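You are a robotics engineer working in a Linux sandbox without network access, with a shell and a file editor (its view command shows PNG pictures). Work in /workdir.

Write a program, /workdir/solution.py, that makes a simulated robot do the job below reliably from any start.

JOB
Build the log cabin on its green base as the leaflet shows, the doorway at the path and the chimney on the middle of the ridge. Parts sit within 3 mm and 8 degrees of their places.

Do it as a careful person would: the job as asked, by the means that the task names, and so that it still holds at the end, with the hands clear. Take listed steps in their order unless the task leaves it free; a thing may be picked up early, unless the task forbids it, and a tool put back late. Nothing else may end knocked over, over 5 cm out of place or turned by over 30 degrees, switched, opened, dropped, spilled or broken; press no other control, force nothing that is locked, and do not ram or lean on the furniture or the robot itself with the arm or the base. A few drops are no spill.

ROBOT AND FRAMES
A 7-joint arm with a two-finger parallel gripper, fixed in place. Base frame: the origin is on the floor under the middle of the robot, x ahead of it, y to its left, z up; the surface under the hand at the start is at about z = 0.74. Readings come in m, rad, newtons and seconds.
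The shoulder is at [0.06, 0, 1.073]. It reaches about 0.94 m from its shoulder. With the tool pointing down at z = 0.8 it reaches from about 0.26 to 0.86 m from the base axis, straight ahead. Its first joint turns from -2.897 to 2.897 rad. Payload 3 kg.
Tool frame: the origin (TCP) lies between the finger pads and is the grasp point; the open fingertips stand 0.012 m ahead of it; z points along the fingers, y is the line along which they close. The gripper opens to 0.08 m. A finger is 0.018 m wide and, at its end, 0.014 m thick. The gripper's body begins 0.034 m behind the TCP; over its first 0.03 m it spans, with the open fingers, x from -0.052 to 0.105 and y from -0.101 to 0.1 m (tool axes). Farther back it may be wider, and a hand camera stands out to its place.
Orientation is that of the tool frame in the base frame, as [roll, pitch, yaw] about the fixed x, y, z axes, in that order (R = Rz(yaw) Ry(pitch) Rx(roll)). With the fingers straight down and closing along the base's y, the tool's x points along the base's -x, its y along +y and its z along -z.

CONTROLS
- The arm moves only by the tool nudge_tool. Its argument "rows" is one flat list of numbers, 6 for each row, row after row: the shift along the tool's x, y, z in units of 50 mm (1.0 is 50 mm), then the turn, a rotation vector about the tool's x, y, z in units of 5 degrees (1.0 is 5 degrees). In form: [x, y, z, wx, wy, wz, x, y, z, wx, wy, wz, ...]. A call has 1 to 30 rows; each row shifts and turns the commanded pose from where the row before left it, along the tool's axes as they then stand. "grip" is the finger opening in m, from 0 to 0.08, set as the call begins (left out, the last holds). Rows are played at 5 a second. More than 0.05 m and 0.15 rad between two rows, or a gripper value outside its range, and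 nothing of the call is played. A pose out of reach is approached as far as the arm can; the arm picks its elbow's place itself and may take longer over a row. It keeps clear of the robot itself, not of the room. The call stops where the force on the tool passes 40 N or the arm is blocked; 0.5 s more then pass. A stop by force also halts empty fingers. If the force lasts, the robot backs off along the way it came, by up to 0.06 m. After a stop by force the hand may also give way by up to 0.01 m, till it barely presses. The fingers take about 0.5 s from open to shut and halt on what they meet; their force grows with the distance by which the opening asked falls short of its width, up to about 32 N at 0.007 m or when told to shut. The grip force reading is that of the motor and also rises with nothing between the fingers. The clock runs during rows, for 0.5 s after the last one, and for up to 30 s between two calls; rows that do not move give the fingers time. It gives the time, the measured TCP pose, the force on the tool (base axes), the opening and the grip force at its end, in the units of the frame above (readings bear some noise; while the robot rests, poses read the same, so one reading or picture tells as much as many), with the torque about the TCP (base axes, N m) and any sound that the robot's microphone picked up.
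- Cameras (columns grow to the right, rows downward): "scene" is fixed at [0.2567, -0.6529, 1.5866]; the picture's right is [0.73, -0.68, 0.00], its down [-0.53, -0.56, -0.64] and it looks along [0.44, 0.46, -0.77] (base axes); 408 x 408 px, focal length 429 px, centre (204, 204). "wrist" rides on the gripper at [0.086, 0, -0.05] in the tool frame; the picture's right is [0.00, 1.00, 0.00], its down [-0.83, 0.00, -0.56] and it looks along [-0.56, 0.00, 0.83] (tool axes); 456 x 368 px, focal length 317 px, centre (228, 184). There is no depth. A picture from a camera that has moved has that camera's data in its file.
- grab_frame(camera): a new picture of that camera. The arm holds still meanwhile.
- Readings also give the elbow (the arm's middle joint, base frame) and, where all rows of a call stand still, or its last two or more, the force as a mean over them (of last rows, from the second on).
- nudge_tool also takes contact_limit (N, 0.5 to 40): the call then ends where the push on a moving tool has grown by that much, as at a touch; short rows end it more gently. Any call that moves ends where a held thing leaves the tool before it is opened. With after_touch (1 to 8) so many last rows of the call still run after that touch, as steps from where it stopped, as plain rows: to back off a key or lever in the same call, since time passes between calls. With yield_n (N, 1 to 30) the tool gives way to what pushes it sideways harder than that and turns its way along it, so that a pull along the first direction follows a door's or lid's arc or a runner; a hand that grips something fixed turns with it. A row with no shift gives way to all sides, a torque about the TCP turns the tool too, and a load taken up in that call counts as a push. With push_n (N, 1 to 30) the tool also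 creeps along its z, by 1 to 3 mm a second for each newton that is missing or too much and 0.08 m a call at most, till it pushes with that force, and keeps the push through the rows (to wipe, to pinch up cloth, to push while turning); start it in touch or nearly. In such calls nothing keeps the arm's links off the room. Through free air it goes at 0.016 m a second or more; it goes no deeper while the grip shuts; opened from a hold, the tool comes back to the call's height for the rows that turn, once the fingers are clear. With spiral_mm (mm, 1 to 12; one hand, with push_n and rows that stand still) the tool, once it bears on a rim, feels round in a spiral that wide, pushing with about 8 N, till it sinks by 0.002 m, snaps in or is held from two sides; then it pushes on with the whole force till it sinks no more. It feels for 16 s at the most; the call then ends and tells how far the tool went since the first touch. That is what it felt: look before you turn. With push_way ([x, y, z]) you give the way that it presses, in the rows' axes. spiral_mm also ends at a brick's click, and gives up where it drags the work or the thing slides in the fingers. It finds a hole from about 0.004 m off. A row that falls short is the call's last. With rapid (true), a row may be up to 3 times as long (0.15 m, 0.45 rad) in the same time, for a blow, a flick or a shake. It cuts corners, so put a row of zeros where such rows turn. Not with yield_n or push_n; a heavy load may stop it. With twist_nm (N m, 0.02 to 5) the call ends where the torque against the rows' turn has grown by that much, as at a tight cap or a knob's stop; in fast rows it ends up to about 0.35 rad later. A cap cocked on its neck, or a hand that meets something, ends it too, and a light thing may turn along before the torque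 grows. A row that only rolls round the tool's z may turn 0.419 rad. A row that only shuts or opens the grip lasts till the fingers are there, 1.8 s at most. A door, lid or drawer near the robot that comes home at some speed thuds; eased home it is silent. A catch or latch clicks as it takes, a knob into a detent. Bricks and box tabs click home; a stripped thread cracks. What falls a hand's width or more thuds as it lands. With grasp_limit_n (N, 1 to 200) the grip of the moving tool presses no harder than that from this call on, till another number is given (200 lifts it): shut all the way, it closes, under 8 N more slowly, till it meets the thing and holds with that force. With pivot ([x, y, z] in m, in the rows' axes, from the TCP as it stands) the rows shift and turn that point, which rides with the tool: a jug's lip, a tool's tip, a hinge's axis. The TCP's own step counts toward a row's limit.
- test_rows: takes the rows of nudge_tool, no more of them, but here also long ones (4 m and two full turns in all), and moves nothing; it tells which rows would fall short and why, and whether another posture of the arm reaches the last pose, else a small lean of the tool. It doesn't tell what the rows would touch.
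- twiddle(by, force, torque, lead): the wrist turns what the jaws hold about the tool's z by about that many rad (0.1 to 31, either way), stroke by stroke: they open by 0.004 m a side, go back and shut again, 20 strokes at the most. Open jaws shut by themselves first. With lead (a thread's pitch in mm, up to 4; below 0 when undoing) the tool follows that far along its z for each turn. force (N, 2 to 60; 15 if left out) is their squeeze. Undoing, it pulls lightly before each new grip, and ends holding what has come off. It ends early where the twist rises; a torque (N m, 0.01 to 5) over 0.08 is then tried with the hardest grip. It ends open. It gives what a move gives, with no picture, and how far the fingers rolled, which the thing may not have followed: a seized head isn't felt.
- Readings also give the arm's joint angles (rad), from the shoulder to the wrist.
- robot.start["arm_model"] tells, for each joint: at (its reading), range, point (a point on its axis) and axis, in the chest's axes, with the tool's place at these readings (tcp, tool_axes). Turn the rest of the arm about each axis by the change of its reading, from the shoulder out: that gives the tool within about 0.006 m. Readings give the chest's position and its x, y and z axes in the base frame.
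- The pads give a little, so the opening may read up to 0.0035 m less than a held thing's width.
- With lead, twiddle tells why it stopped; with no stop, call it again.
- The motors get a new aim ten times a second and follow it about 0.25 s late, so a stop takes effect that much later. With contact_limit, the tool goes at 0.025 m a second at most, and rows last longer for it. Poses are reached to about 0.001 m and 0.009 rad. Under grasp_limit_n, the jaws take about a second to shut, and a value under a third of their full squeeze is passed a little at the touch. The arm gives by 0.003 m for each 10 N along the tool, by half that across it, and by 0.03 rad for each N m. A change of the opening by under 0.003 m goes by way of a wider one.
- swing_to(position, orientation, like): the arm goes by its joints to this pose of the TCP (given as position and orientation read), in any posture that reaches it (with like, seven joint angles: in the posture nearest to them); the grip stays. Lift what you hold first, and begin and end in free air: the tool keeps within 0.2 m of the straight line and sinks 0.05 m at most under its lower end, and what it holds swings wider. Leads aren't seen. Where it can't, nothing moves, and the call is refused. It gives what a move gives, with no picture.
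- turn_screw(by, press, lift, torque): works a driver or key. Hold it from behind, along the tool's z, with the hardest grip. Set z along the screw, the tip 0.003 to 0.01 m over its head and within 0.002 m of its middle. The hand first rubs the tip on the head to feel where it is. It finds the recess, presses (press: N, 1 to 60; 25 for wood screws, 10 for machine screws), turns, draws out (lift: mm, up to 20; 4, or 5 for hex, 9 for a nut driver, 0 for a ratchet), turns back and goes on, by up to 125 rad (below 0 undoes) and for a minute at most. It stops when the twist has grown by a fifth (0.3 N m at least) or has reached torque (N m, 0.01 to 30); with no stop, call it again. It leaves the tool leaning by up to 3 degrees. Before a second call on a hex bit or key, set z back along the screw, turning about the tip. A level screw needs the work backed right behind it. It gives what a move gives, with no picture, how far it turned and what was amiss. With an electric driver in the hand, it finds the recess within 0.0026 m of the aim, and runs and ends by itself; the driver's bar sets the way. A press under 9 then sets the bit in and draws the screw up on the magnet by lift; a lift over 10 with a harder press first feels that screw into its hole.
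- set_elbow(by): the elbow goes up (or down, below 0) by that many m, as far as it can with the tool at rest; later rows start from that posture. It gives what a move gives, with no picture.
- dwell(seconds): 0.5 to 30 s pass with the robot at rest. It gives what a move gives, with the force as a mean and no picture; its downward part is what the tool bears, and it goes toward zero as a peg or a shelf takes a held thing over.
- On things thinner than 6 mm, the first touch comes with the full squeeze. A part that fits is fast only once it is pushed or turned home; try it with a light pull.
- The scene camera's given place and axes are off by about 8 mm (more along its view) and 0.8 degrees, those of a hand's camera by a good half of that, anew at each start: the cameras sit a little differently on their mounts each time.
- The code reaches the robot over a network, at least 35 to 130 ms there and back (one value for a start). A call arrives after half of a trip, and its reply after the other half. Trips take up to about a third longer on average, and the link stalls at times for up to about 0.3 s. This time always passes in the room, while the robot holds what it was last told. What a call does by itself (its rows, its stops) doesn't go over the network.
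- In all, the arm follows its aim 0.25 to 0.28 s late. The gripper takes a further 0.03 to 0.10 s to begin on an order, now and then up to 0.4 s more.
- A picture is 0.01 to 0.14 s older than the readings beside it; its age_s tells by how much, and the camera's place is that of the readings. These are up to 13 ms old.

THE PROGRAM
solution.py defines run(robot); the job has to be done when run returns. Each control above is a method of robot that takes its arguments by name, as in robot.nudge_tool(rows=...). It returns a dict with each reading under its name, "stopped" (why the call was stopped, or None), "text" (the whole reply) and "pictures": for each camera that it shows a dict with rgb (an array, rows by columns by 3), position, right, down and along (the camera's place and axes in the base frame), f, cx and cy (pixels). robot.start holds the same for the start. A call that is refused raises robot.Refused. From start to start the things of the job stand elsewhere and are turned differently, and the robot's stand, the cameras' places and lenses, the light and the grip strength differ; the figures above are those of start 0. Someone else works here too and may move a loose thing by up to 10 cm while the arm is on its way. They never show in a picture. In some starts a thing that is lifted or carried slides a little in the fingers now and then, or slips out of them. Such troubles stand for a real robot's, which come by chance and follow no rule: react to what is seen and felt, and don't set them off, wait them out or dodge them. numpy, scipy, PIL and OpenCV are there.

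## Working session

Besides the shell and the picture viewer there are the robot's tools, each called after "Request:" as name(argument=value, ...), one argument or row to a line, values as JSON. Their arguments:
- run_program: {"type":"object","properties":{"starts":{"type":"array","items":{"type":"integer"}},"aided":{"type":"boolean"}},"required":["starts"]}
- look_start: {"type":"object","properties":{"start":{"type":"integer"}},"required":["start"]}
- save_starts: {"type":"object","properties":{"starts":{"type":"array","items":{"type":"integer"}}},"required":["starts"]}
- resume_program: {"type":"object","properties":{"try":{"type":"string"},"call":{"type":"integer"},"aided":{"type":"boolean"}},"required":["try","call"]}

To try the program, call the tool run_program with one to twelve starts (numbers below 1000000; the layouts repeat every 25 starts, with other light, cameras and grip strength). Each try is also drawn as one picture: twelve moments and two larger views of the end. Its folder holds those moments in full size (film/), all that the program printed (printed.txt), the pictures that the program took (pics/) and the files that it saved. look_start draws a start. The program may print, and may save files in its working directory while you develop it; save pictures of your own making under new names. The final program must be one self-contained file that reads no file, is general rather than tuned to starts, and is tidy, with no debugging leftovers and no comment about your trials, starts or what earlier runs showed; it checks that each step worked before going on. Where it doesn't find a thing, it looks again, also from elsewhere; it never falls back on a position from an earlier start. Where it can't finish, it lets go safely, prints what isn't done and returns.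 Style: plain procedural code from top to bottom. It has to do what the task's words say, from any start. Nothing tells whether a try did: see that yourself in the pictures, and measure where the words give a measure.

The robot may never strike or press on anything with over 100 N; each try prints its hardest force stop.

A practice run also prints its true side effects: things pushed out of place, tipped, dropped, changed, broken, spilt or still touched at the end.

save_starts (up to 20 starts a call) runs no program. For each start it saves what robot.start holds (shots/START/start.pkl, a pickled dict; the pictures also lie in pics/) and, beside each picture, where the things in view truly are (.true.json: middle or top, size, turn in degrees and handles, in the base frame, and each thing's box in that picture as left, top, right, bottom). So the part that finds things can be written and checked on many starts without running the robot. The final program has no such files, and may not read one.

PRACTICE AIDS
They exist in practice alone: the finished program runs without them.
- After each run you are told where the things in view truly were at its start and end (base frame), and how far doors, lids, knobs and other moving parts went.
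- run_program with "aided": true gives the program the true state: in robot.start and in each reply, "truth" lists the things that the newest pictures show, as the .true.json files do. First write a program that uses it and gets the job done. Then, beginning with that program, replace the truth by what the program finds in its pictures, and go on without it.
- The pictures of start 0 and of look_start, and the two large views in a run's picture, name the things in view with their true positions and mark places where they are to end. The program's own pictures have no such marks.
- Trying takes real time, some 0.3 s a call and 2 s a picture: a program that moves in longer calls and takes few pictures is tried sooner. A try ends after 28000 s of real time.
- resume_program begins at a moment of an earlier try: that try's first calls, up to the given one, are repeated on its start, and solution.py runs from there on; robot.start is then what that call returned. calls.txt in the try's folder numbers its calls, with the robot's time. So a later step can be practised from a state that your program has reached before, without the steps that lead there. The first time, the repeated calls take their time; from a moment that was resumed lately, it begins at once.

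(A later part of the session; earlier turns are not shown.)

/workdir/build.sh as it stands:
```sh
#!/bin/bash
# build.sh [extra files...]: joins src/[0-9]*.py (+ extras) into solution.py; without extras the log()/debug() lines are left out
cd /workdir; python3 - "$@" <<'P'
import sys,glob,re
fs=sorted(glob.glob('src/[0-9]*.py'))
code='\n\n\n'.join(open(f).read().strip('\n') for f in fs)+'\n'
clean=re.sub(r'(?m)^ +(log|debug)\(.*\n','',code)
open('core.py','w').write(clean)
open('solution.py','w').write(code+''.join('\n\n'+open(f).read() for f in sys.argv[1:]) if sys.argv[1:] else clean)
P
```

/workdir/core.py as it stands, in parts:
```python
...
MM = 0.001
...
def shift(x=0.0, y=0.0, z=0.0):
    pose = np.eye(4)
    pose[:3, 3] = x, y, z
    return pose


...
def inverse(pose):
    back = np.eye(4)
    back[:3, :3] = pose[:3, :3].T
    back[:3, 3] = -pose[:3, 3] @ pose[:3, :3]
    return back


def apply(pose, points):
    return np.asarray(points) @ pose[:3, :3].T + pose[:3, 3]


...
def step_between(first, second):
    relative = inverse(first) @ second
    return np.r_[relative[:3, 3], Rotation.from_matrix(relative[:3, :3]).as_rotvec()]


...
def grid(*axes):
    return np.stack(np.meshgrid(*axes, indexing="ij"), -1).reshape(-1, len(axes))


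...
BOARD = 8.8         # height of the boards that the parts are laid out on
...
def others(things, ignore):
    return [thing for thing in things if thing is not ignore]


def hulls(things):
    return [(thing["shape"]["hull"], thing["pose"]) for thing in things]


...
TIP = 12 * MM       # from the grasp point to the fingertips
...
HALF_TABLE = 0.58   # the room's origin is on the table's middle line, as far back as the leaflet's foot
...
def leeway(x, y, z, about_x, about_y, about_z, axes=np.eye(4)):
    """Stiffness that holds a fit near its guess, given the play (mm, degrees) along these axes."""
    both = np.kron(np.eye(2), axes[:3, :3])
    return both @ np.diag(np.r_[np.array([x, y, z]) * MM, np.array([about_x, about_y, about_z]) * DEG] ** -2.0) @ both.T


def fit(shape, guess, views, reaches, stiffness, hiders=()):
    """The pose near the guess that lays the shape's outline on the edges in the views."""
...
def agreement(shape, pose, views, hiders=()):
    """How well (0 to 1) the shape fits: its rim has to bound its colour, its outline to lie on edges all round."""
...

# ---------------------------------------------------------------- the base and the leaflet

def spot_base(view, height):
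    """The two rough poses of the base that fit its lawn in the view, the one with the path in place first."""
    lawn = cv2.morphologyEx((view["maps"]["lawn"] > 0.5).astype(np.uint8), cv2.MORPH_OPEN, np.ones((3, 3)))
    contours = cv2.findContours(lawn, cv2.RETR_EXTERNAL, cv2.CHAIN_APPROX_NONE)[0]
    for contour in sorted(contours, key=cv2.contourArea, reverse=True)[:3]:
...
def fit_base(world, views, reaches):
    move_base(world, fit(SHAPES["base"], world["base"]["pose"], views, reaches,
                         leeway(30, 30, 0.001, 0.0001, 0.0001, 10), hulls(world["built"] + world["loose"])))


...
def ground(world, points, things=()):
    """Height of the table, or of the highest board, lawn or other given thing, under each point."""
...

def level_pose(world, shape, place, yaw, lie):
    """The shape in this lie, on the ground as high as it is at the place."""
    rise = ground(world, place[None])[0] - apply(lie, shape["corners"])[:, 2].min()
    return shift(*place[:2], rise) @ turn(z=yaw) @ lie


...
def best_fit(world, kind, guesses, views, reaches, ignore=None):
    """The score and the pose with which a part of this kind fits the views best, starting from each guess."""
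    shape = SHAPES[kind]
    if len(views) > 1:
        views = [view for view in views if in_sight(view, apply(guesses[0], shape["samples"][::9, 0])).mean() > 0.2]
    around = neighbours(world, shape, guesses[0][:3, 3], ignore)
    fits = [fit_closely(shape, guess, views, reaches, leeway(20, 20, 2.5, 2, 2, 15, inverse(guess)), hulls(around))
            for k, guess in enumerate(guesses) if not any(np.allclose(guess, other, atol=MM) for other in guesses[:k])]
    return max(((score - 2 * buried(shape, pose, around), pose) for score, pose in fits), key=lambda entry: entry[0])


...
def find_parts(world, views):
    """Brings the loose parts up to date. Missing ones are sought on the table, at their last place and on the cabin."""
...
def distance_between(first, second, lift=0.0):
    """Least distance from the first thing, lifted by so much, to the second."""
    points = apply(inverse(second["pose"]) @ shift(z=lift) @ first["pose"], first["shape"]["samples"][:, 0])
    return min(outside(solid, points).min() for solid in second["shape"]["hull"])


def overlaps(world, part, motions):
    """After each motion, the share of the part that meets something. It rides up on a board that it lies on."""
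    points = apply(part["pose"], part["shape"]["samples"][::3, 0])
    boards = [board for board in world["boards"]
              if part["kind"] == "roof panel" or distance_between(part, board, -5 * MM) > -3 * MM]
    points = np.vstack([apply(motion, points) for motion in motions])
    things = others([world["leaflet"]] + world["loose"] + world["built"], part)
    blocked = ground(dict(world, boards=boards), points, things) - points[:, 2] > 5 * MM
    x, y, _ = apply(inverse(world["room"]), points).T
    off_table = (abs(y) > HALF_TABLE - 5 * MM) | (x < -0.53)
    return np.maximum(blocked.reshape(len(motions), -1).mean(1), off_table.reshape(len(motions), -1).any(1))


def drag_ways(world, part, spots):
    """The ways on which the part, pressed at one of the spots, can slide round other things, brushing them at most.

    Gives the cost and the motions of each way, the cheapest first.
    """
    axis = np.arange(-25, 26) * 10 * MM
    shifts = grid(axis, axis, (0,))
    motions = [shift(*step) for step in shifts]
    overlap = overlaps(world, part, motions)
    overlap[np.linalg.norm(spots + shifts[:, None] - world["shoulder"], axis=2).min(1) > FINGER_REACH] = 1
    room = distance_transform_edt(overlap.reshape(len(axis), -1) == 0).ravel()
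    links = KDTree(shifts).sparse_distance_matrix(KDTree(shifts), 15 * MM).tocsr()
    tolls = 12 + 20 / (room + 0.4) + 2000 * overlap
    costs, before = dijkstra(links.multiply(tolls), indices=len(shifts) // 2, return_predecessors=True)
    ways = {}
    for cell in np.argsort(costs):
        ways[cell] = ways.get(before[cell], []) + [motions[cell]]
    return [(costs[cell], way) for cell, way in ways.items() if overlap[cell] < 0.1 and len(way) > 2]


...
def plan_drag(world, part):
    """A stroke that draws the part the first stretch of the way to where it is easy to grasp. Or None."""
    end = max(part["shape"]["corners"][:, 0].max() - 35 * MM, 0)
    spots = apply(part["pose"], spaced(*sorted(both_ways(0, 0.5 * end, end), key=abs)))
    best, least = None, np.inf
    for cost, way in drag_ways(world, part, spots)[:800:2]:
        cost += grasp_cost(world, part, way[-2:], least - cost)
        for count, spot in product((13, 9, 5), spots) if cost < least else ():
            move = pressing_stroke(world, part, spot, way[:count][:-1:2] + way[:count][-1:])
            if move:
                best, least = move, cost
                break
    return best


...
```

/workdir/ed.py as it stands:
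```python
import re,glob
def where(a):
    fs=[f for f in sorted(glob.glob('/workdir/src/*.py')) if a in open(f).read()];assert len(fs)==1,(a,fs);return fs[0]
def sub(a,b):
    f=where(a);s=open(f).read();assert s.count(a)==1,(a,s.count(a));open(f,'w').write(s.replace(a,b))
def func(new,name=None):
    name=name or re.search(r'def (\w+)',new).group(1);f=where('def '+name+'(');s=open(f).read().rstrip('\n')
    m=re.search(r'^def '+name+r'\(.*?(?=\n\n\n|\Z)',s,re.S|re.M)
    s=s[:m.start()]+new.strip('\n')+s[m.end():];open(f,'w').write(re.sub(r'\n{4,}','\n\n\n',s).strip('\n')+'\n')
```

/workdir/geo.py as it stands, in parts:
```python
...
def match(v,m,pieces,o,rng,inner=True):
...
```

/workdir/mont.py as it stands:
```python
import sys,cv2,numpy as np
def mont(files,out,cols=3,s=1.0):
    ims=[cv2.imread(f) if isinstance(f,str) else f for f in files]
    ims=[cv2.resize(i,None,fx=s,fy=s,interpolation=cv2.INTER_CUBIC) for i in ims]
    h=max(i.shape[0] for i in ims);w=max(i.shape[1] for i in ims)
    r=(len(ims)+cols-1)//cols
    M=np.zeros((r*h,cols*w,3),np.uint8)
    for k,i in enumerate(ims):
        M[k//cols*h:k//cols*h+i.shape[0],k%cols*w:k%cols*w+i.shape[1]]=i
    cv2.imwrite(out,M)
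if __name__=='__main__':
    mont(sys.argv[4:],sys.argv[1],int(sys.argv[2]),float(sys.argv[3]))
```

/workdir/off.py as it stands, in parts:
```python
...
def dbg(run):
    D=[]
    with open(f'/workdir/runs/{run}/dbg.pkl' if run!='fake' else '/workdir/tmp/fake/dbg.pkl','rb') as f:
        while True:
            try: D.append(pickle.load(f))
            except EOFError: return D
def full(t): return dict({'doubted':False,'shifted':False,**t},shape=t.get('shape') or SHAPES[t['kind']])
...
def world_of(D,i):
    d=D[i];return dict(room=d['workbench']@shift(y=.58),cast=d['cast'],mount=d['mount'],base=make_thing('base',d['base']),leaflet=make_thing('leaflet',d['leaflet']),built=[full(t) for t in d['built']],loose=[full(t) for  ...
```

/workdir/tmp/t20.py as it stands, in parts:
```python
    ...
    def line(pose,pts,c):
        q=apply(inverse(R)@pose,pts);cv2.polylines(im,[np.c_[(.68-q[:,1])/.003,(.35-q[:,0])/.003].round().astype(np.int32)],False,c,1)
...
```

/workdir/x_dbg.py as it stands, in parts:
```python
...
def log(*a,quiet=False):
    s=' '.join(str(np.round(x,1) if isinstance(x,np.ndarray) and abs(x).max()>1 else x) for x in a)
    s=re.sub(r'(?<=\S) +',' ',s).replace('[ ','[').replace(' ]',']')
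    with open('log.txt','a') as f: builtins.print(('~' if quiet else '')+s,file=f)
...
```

```bash
cd /workdir && cat > tmp/drag.py <<'E'
import sys;sys.path.insert(0,'/workdir')
from off import *
def plot(w,part,mv,size=440):
    c=part['pose'][:3,3];im=np.full((size,size,3),255,np.uint8)
    P=lambda pts:np.round((pts[:,:2]-c[:2])/MM*(1.0,-1.0)+size/2).astype(int)
    for t in w['boards']+w['loose']+[w['base'],w['leaflet']]:
        for u in P(apply(t['pose'],t['shape']['samples'][:,0])): cv2.circle(im,tuple(u),0,(0,0,0) if t is not part else (0,140,0),-1)
    e=P(apply(w['workbench']['pose'],[(-.9,0,0),(.4,0,0)]));cv2.line(im,tuple(e[0]),tuple(e[1]),(255,0,0),1)
    if mv:
        for u in P(np.array([apply(p,(0,0,TIP)) for p in mv['path']])): cv2.circle(im,tuple(u),1,(0,0,255),-1)
    return im
if __name__=='__main__':
    ims=[]
    for a in sys.argv[1:]:
        r,i=a.split(':');i=int(i);D=dbg(r);w=world_of(D,i)
        part=min(w['loose'],key=lambda t:np.linalg.norm(t['pose'][:3,3]-D[i]['part']['pose'][:3,3]))
        t=time.time();mv=plan_drag(w,part)
        pts=apply(part['pose'],part['shape']['samples'][:,0])
        print(a,part['kind'],'low',round((pts[:,2].min()-w['table'])/MM,1),mv and (mv['path'][-1]-mv['path'][0])[:3,3]/MM,round(time.time()-t))
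        ims.append(plot(w,part,mv))
    mont(ims,'tmp/a.png',3,1)
E
python3 tmp/drag.py 060_start304:77 060_start304:97; grep -h -A1 'roof panel t.*stroke' runs/060_start309/log.txt runs/060_start299/log.txt runs/059_start86/log.txt runs/058_start254/log.txt | cut -c1-130
```

```text
060_start304:77 roof panel low 0.0 [-120.  -20.    0.] 4
060_start304:97 roof panel low -0.0 [-120.  -20.    0.] 11
17 roof panel t 913.9 from [693.3 -594.4 751.8] [0. -0.01 1.] stroke [-120. -10. -0.] [0.32 -0.47 -0.82]
~   SHORT [-0.5 1.1 -0.3 1.2 0.3 0.2 0.2] [678.4 -573.1 822.1] 
--
17 roof panel t 952.2 from [698.6 -601.4 748.4] [0.02 0. 1.] stroke [-120. -10. 0.] [0.23 -0.67 -0.71]
~   SHORT [-0.6 1.1 -0.3 1.2 -0.8 0.3 -1.8] [686.5 -567.5 812.2] 
--
17 roof panel t 1016.2 from [579.2 -604. 751.6] [0.01 -0. 1.] stroke [-120. 40. 0.] [0.16 -0.3 -0.94]
~   SHORT [-0.7 0.9 -0.2 1.4 0.1 0.5 0.2] [574.3 -592.8 823.2] 
--
17 roof panel t 1067.5 from [901.8 196.5 756.5] [0.09 0.03 1.] stroke [-80. -50. 0.] [0.56 0.12 -0.82]
~   SHORT [0.4 1.1 -0.2 1.3 0.6 0.2 -0.3] [872.3 191.8 822.4] 
--
17 roof panel t 925.6 from [593.2 -489.4 753.6] [-0. -0.09 1.] stroke [-120. 10. 0.] [0. 0. -1.]
~   SHORT [-0.4 0.9 -0.5 1.4 0.5 0.9 0.2] [594.7 -490.1 826.] 
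--
17 roof panel t 981.0 from [571.6 -501.1 752.1] [-0.01 0.01 1.] stroke [-120. 40. 0.] [0. 0. -1.]
~   SHORT [-0.4 0.9 -0.4 1.5 0.4 0.9 0.2] [572.2 -501.2 825.2] 
--
17 roof panel t 676.4 from [705.4 -558.9 756.] [0. 0.23 0.97] stroke [-90. 30. -0.] [0.45 -0.36 -0.82]
~   SHORT [-0.6 1. -0.1 1.4 0.5 0.2 -0.4] [681.9 -541. 824.2] 
```

View /workdir/tmp/a.png

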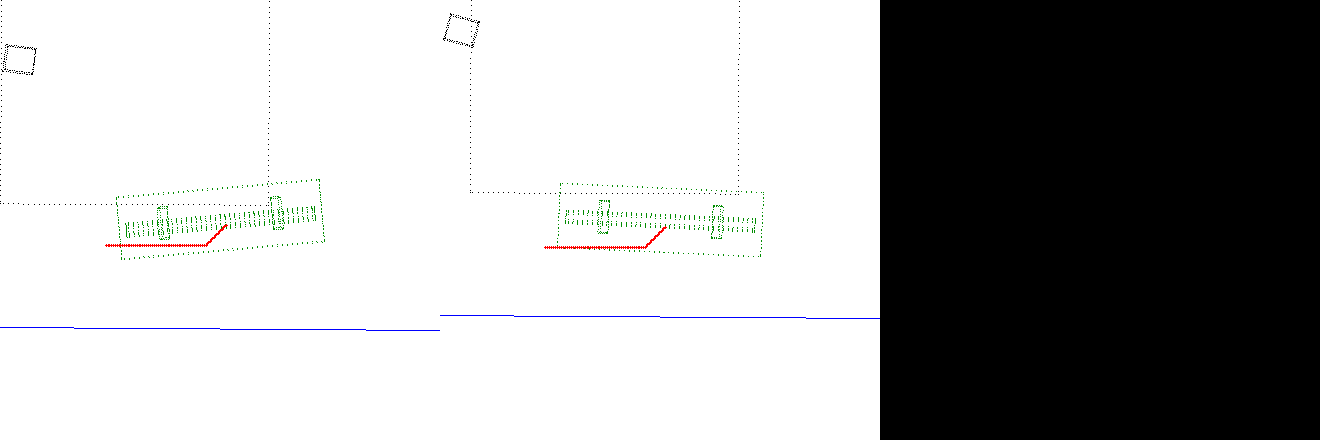

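```bash
cd /workdir && cp core.py tmp/core_old.py && python3 - <<'E'
from ed import *
func('''def overlaps(world, part, motions):
    """After each motion, the share of the part that meets something.

    A part rides up on a board that it lies on, except for a roof panel, whose edges and cleats catch on it.
    """
    points, catching = apply(part["pose"], part["shape"]["samples"][::3, 0]), part["kind"] == "roof panel"
    boards = [board for board in world["boards"] if catching or distance_between(part, board, -5 * MM) > -3 * MM]
    points = np.vstack([apply(motion, points) for motion in motions])
    things = others([world["leaflet"]] + world["loose"] + world["built"], part)
    blocked = ground(dict(world, boards=boards), points, things) - points[:, 2] > (1.5 if catching else 5) * MM
    x, y, _ = apply(inverse(world["room"]), points).T
    off_table = (abs(y) > HALF_TABLE - 5 * MM) | (x < -0.53)
    return np.maximum(blocked.reshape(len(motions), -1).mean(1), off_table.reshape(len(motions), -1).any(1))
''')
sub('''    links = KDTree(shifts).sparse_distance_matrix(KDTree(shifts), 15 * MM).tocsr()
    tolls = 12 + 20 / (room + 0.4) + 2000 * overlap
    costs, before = dijkstra(links.multiply(tolls), indices=len(shifts) // 2, return_predecessors=True)
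''','''    tolls = (12 + 20 / (room + 0.4) + 2000 * overlap).reshape(len(axis), -1)
    links = KDTree(shifts).sparse_distance_matrix(KDTree(shifts), 15 * MM).tocoo()
    rows, columns = np.divmod([links.row, links.col], len(axis))
    links.data *= np.max([tolls[corner] for corner in product(rows, columns)], axis=0)
    costs, before = dijkstra(links.tocsr(), indices=len(shifts) // 2, return_predecessors=True)
''')
sub('way[:count][:-1:2] + way[:count][-1:])','way[:count])')
sub('''def level_pose(''','''def follow_boards(world, views):
    """Notes the new pose of a board that has slid."""
    hiders = hulls([world["base"], world["leaflet"]] + world["built"])
    for board in world["boards"]:
        shape, last = board["shape"], board["pose"]
        pose = fit(shape, last, views, (45, 45, 30, 18, 10, 5, 3, 2), leeway(*SLIDING), hiders)
        if agreement(shape, pose, views, hiders) > max(agreement(shape, last, views, hiders) + 0.4, 0.6):
            log("   BOARD", step_between(last, pose) / U)
            board["pose"] = pose


def level_pose(''')
sub('''        if len(views) > 1:
            find_parts(world, views)''','''        if len(views) > 1:
            follow_boards(world, views)
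            find_parts(world, views)''')
sub('''                         leeway(30, 30, 0.001, 0.0001, 0.0001, 10), hulls(world["built"] + world["loose"])))''','''                         leeway(*SLIDING), hulls(world["built"] + world["loose"])))''')
sub('''the base and the leaflet

''','''the base and the leaflet

SLIDING = (30, 30, 0.001, 0.0001, 0.0001, 10)   # the play of a thing that stays flat on the table


''')
E
./build.sh x_dbg.py
python3 - <<'E' > tmp/drags.txt
import glob,re
for f in sorted(glob.glob('runs/05[789]_start*/log.txt')+glob.glob('runs/060_start*/log.txt')):
    L=[l for l in open(f) if not l.startswith('~')]
    for a,b in zip(L,L[1:]):
        m=re.match(r'\d+ (\w+).* from \[(.*?)\] \[(.*?)\] stroke \[(.*?)\]',a);n=re.match(r' +(\d+) close',b)
        if m and n and abs(float(m[4].split()[2]))<.01: print(f.split('/')[1]+':'+n[1],m[1],int(f.split('start')[1].split('/')[0])%25,m[2],'|',m[4])
E
cat tmp/drags.txt
```

```text
057_start237:84 roof 12 923.4 62.3 757. | -80. -50. 0.
057_start241:55 side 16 837.9 404.4 747.9 | -90. 100. -0.
057_start241:58 side 16 822.8 434.1 748.1 | -100. 70. 0.
057_start241:61 side 16 808.6 453.4 748.3 | -110. 50. 0.
057_start241:64 side 16 791. 471.5 748.3 | -110. 30. 0.
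057_start241:67 side 16 782.4 481.2 748. | -110. 20. 0.
057_start241:70 side 16 762. 497. 748. | -120. 0. 0.
057_start243:81 roof 18 911.1 96.7 757.3 | 0. 20. 0.
057_start244:59 side 19 373.2 674.5 759.6 | 10. 20. 0.
057_start246:76 roof 21 753.5 -469.4 755.7 | -30. -0. 0.
057_start247:70 roof 22 672.6 -526.2 756.5 | 30. 20. 0.
058_start249:90 roof 24 901.9 197.2 757. | -80. -50. 0.
058_start249:91 roof 24 912. 206.7 754. | -90. -60. 0.
058_start252:98 gable 2 788.7 -182.7 759.8 | 20. -80. 0.
058_start252:101 gable 2 777.8 -210.2 747.8 | 30. -30. 0.
058_start254:70 roof 4 705.4 -558.9 756. | -90. 30. -0.
058_start257:75 roof 7 549. -561.2 756.5 | -10. 20. 0.
058_start257:78 roof 7 541.6 -555.8 756.9 | -10. 20. 0.
058_start259:78 roof 9 693.6 -594. 752.1 | -120. -10. 0.
058_start259:79 roof 9 696. -599.3 749.6 | -120. -10. -0.
058_start259:82 roof 9 584.4 -606.1 752.1 | -110. 50. 0.
058_start260:80 roof 10 845.3 206.4 758. | -50. -20. 0.
058_start261:58 side 11 820.3 322.3 747.3 | 10. -90. 0.
058_start261:96 roof 11 593.3 -489.5 753.7 | -120. 10. 0.
058_start266:57 side 16 837.1 404. 746.3 | -90. 90. 0.
058_start266:60 side 16 814.9 450. 747.1 | -120. 50. -0.
058_start266:63 side 16 803.8 465.6 746.9 | -90. 30. 0.
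058_start266:66 side 16 793. 482.6 747.4 | -120. 20. -0.
058_start266:69 side 16 783.7 495.2 747.5 | -40. -0. -0.
058_start266:72 side 16 775.1 499.9 747.3 | -120. 0. 0.
058_start266:75 side 16 730.5 503.8 747.5 | -70. 0. 0.
059_start255:96 chimney 5 485.7 -515.1 754.8 | -50. 70. 0.
059_start287:119 roof 12 923.1 62.8 758.2 | -80. -40. 0.
059_start287:128 roof 12 888.9 -9.6 754.4 | -120. -60. -0.
059_start293:82 roof 18 911.8 96.9 754.4 | 0. 20. 0.
059_start86:54 side 11 819.9 321.9 747.5 | 10. -20. 0.
059_start86:91 roof 11 593.2 -489.4 753.6 | -120. 10. 0.
059_start86:94 roof 11 571.6 -501.1 752.1 | -120. 40. 0.
060_start296:81 roof 21 753.7 -469.9 756.4 | 10. 20. 0.
060_start296:84 roof 21 758.9 -463.1 753.5 | -20. -0. 0.
060_start297:74 roof 22 671.6 -527.1 756.2 | -120. 0. 0.
060_start299:114 roof 24 901.8 196.5 756.5 | -80. -50. 0.
060_start302:78 gable 2 789.2 -183.4 760. | 10. -100. 0.
060_start302:81 gable 2 777.8 -204.9 748. | 30. -40. -0.
060_start304:77 roof 4 704.3 -559.5 756.2 | -120. -20. 0.
060_start304:90 roof 4 655.7 -569.3 753.9 | 20. -0. 0.
060_start304:97 roof 4 674.6 -570.6 753.7 | -120. -20. 0.
060_start304:100 roof 4 577.8 -586.6 751.7 | -120. 0. 0.
060_start304:103 roof 4 460.9 -585.3 751.9 | -40. 40. 0.
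060_start307:86 roof 7 549.3 -560.7 757.6 | -30. 20. 0.
060_start309:72 gable 9 679.5 -263.6 757.5 | -120. -80. 0.
060_start309:75 gable 9 559.5 -342.5 757. | -110. -40. 0.
060_start309:100 roof 9 693.3 -594.4 751.8 | -120. -10. -0.
060_start309:101 roof 9 698.6 -601.4 748.4 | -120. -10. 0.
060_start309:104 roof 9 579.2 -604. 751.6 | -120. 40. 0.
060_start310:83 roof 10 846.1 205.7 758.3 | -90. -80. 0.
060_start316:58 side 16 836.5 404.2 747.3 | -90. 100. -0.
060_start316:61 side 16 822.7 428.7 747.4 | -70. 50. 0.
060_start316:64 side 16 787.1 479.2 747.5 | -120. 20. 0.
```

```bash
cd /workdir && sed -i "s#mont(ims,'tmp/a.png',3,1)#mont(ims,__import__('os').environ.get('O','tmp/a.png'),4,1)#; s/size=440/size=340/" tmp/drag.py && (O=tmp/a.png python3 tmp/drag.py 060_start304:77 058_start254:70 057_start237:84 057_start243:81 060_start296:81 060_start297:74 060_start299:114 060_start307:86 060_start309:100 060_start309:104 060_start310:83 059_start86:91 > tmp/d0.txt & O=tmp/b.png python3 tmp/drag.py 060_start316:58 060_start316:61 058_start266:66 060_start302:78 060_start302:81 059_start86:54 059_start255:96 060_start309:72 057_start244:59 059_start287:128 059_start86:94 058_start260:80 > tmp/d1.txt; wait); cat tmp/d0.txt tmp/d1.txt
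```

```text
060_start304:77 roof panel low 0.0 [-120.  -30.    0.] 12
058_start254:70 roof panel low 0.8 [-10.  30.   0.] 14
057_start237:84 roof panel low -0.2 [-80. -40.  -0.] 10
057_start243:81 roof panel low 0.5 [-20.   0.  -0.] 8
060_start296:81 roof panel low 1.3 [ 0. 20.  0.] 8
060_start297:74 roof panel low -0.2 [-90.  20.   0.] 16
060_start299:114 roof panel low -0.3 [-80. -50.   0.] 13
060_start307:86 roof panel low 0.5 [-20.  20.   0.] 14
060_start309:100 roof panel low -0.8 [-120.  -10.    0.] 23
060_start309:104 roof panel low -1.0 [-120.    0.    0.] 19
060_start310:83 roof panel low 0.3 [-90. -70.   0.] 8
059_start86:91 roof panel low -0.1 [-120.    0.    0.] 26
060_start316:58 side log low -0.5 [-70. 100.   0.] 11
060_start316:61 side log low -0.0 [-90.  60.   0.] 11
058_start266:66 side log low 0.4 [-110.   20.   -0.] 8
060_start302:78 gable low 0.5 [ 20. -80.   0.] 3
060_start302:81 gable low -0.1 [ 30. -40.  -0.] 2
059_start86:54 side log low -0.6 [ 10. -20.  -0.] 10
059_start255:96 chimney low -0.3 [-50.  70.   0.] 5
060_start309:72 gable low 9.4 [-120. -120.    0.] 2
057_start244:59 side log low 9.2 [10. 20.  0.] 17
059_start287:128 roof panel low 0.2 [-30.  20.   0.] 14
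059_start86:94 roof panel low -0.5 [-120.    0.    0.] 22
058_start260:80 roof panel low 1.2 [-30. -50.   0.] 8
```

View /workdir/tmp/a.png

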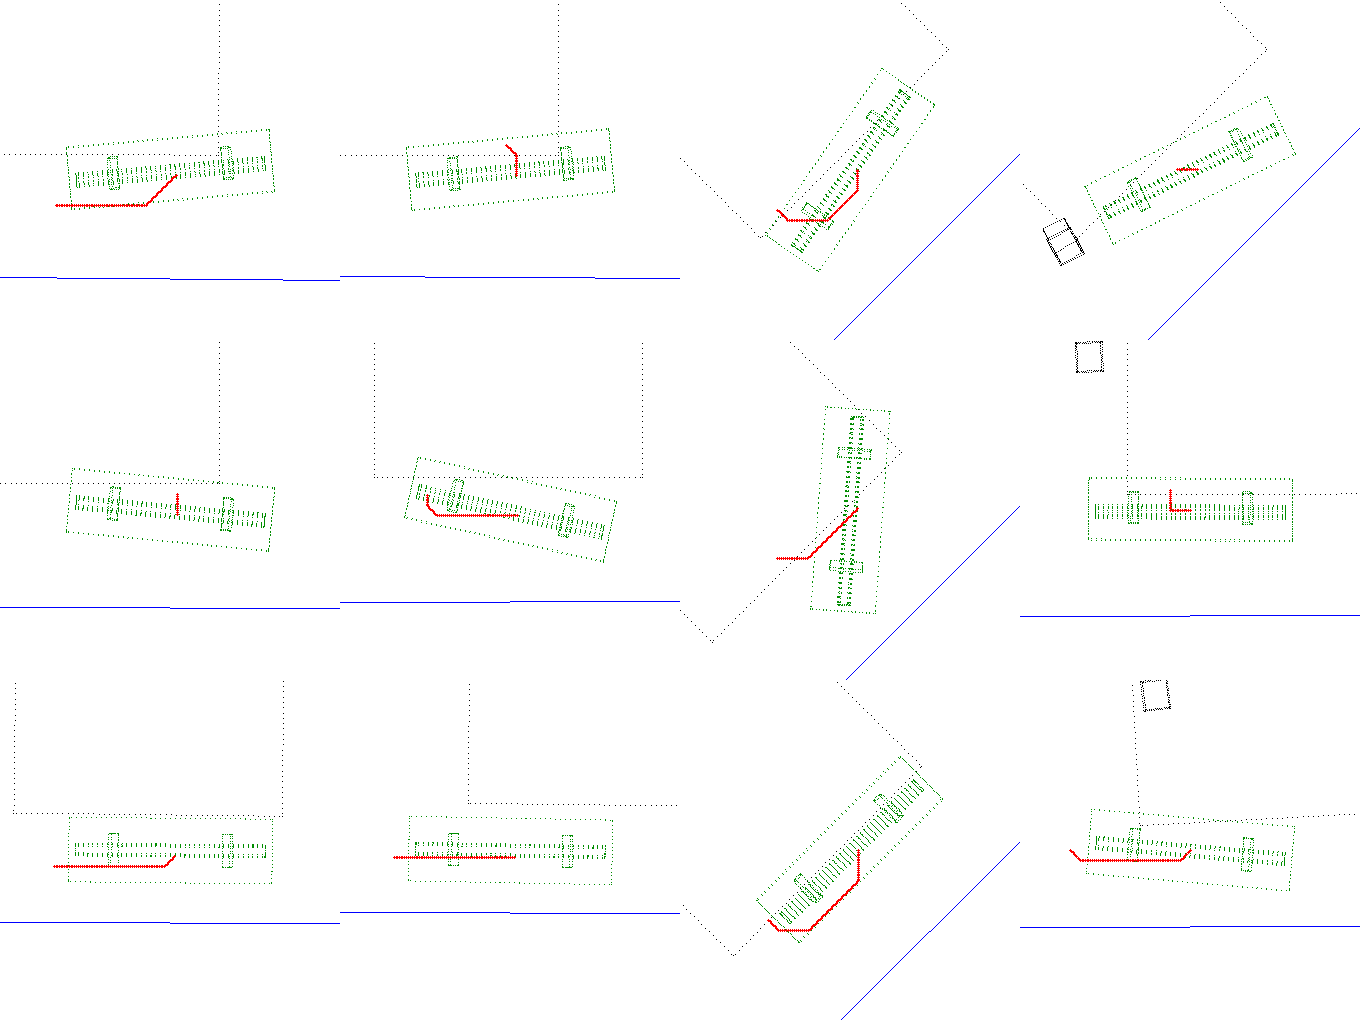

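```bash
cd /workdir && python3 - <<'E'
from off import *
np.set_printoptions(precision=1)
for r,i in (('060_start304',77),('058_start254',70)):
    D=dbg(r);w=world_of(D,i)
    part=min(w['loose'],key=lambda t:np.linalg.norm(t['pose'][:3,3]-D[i]['part']['pose'][:3,3]))
    ax=np.arange(-4,5)*.01
    print((100*overlaps(w,part,[shift(*s) for s in grid(ax,ax,(0,))])).reshape(9,9).T[::-1])
    pts=apply(part['pose'],[(x*MM,y*MM,-11.5*MM) for x in (-52,52) for y in (-16,0,16)]);print((pts-(0,0,w['table']))/MM, len(part['shape']['samples']))
E
grep -v '^~' runs/058_start254/log.txt | grep -A22 '^17 roof panel t 676' | grep -v search | cut -c1-140
```

```text
[[8.5 8.  7.7 5.8 3.9 3.9 3.9 3.9 3.9]
 [5.2 5.2 5.2 3.6 1.7 1.7 1.7 1.7 1.7]
 [2.8 2.8 2.8 1.9 1.1 1.1 1.1 1.1 1.1]
 [0.8 0.8 0.8 0.6 0.  0.  0.  0.  0. ]
 [0.  0.  0.  0.  0.  0.  0.  0.  0. ]
 [0.  0.  0.  0.  0.  0.  0.  0.  0. ]
 [0.  0.  0.  0.  0.  0.  0.  0.  0. ]
 [0.  0.  0.  0.  0.  0.  0.  0.  0. ]
 [0.  0.  0.  0.  0.  0.  0.  0.  0. ]]
[[ 653.6 -576.1    0.5]
 [ 652.2 -560.8    5. ]
 [ 650.9 -545.6    9.5]
 [ 757.2 -566.9    0.1]
 [ 755.8 -551.7    4.7]
 [ 754.5 -536.4    9.2]] 1088
[[8.5 8.  7.7 5.5 3.9 3.9 3.9 3.9 3.9]
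 [5.2 5.2 5.2 3.3 1.7 1.7 1.7 1.7 1.7]
 [3.  3.  3.  1.9 1.1 1.1 1.1 1.1 1.1]
 [0.8 0.8 0.8 0.3 0.  0.  0.  0.  0. ]
 [0.3 0.3 0.3 0.  0.  0.  0.  0.  0. ]
 [0.  0.  0.  0.  0.  0.  0.  0.  0. ]
 [0.  0.  0.  0.  0.  0.  0.  0.  0. ]
 [0.  0.  0.  0.  0.  0.  0.  0.  0. ]
 [0.  0.  0.  0.  0.  0.  0.  0.  0. ]]
[[ 654.8 -576.5    0.9]
 [ 653.4 -561.     4.6]
 [ 652.  -545.5    8.3]
 [ 758.4 -567.1    1. ]
 [ 757.  -551.6    4.7]
 [ 755.5 -536.1    8.4]] 1088
17 roof panel t 676.4 from [705.4 -558.9 756.] [0. 0.23 0.97] stroke [-90. 30. -0.] [0.45 -0.36 -0.82]
   70 close [-0. -0.2 -0.1 1.2 -0. -0.1] 0.84
   stroke [-0.8 0.5 -12.5] [0.2, 0.1, 0.1] 
   gone chimney [504.4 -397.9 769.9] 0.08
   seen roof panel [676.9 -558.4 753.6] 0.87
   seen chimney [485.7 -378.4 762.2] 0.79
17 roof panel t 722.5 from [676.9 -558.4 753.6] [0.02 0.09 1.] grasp [-70. 1. 14.4] [0. -0.14 -0.99] 19 [0. 0. 1.] False
   73 close [-0.8 0. 0.2 1.7 0.9 -0.1] 0.81
   aside 0.0125
   74 hold [-0.1 -1.1 -0.6 -6.8 0.8 -0.1] 0.82
   75 hold [0.2 0.1 -0.2 0.2 0.1 -0.1] 0.85
   seat [-0.06 -0.71 -0.12 -0.05 0.07 0.12] [0.2, -0.2, 0.2] 0.0125 es on the row's line, as far along as the tool got
   seen roof panel [322.2 -485.1 752.5] 0.87
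17 roof panel t 764.1 from [322.2 -485.1 752.5] [0. -0.02 1.] grasp [-28. 0. 12.] [0. 0. -1.] 33 [0. 0.51 0.86] True
   78 close [-0.2 -0.2 -0.9 1.3 0.1 0.] 0.94
   79 close [-0.1 -0.2 0.1 0. 0. -0.] 0.95
   80 hold [-0.2 0.1 -0.3 0. 0.1 0.1] 0.9
   seat [-0.3 -1.4 0. 0.1 0. -0.2] [0.4, -0.9, 0.0] 0.0124 es on the row's line, as far along as the tool got
   81 check [0.4 0.8 -0.4 0. -0.2 0.1] 0.85
```

```bash
cd /workdir && python3 - <<'E'
from ed import *
func('''def overlaps(world, part, motions):
    """After each motion, the share of the part that meets something.

    A part rides up on a board that it lies on. A roof panel does not: its rim and cleats catch on any step.
    """
    start, catching = apply(part["pose"], part["shape"]["samples"][::3, 0]), part["kind"] == "roof panel"
    boards = [board for board in world["boards"] if catching or distance_between(part, board, -5 * MM) > -3 * MM]
    points = np.vstack([apply(motion, start) for motion in motions])
    things = others([world["leaflet"]] + world["loose"] + world["built"], part)
    heights = ground(dict(world, boards=boards), points, things).reshape(len(motions), -1)
    passable = np.maximum(start[:, 2] - MM, ground(world, start) + 3 * MM) if catching else start[:, 2] + 5 * MM
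    x, y, _ = apply(inverse(world["room"]), points).T
    off_table = (abs(y) > HALF_TABLE - 5 * MM) | (x < -0.53)
    return np.maximum((heights > passable).mean(1), off_table.reshape(len(motions), -1).any(1))
''')
E
./build.sh x_dbg.py; (O=tmp/c.png python3 tmp/drag.py 060_start304:77 058_start254:70 057_start237:84 057_start243:81 060_start296:81 060_start297:74 060_start299:114 060_start307:86  > tmp/d0.txt & O=tmp/b.png python3 tmp/drag.py 060_start309:100 060_start309:101 060_start310:83 059_start86:91 059_start287:128 058_start260:80 058_start249:91 059_start293:82 > tmp/d1.txt; wait); cat tmp/d0.txt tmp/d1.txt; python3 -c "
import cv2,numpy as np
cv2.imwrite('tmp/a.png',np.vstack([cv2.imread('tmp/c.png'),cv2.imread('tmp/b.png')]))"
```

```text
060_start304:77 roof panel low 0.0 [ 0. 30.  0.] 10
058_start254:70 roof panel low 0.8 [ 0. 30.  0.] 11
057_start237:84 roof panel low -0.2 [ -90. -120.    0.] 9
057_start243:81 roof panel low 0.5 [-20.   0.  -0.] 10
060_start296:81 roof panel low 1.3 [ 0. 20.  0.] 8
060_start297:74 roof panel low -0.2 [-80.  20.  -0.] 8
060_start299:114 roof panel low -0.3 [-80. -90.   0.] 13
060_start307:86 roof panel low 0.5 [-40.  20.   0.] 19
060_start309:100 roof panel low -0.8 [-120.  -10.    0.] 29
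060_start309:101 roof panel low -4.9 [-120.  -10.    0.] 28
060_start310:83 roof panel low 0.3 [-80. -90.   0.] 17
059_start86:91 roof panel low -0.1 [-120.  -10.    0.] 28
059_start287:128 roof panel low 0.2 [-30.  -0.   0.] 3
058_start260:80 roof panel low 1.2 [-20.  10.   0.] 9
058_start249:91 roof panel low -3.3 [ -90. -100.   -0.] 4
059_start293:82 roof panel low -0.3 [-20.  -0.  -0.] 3
```

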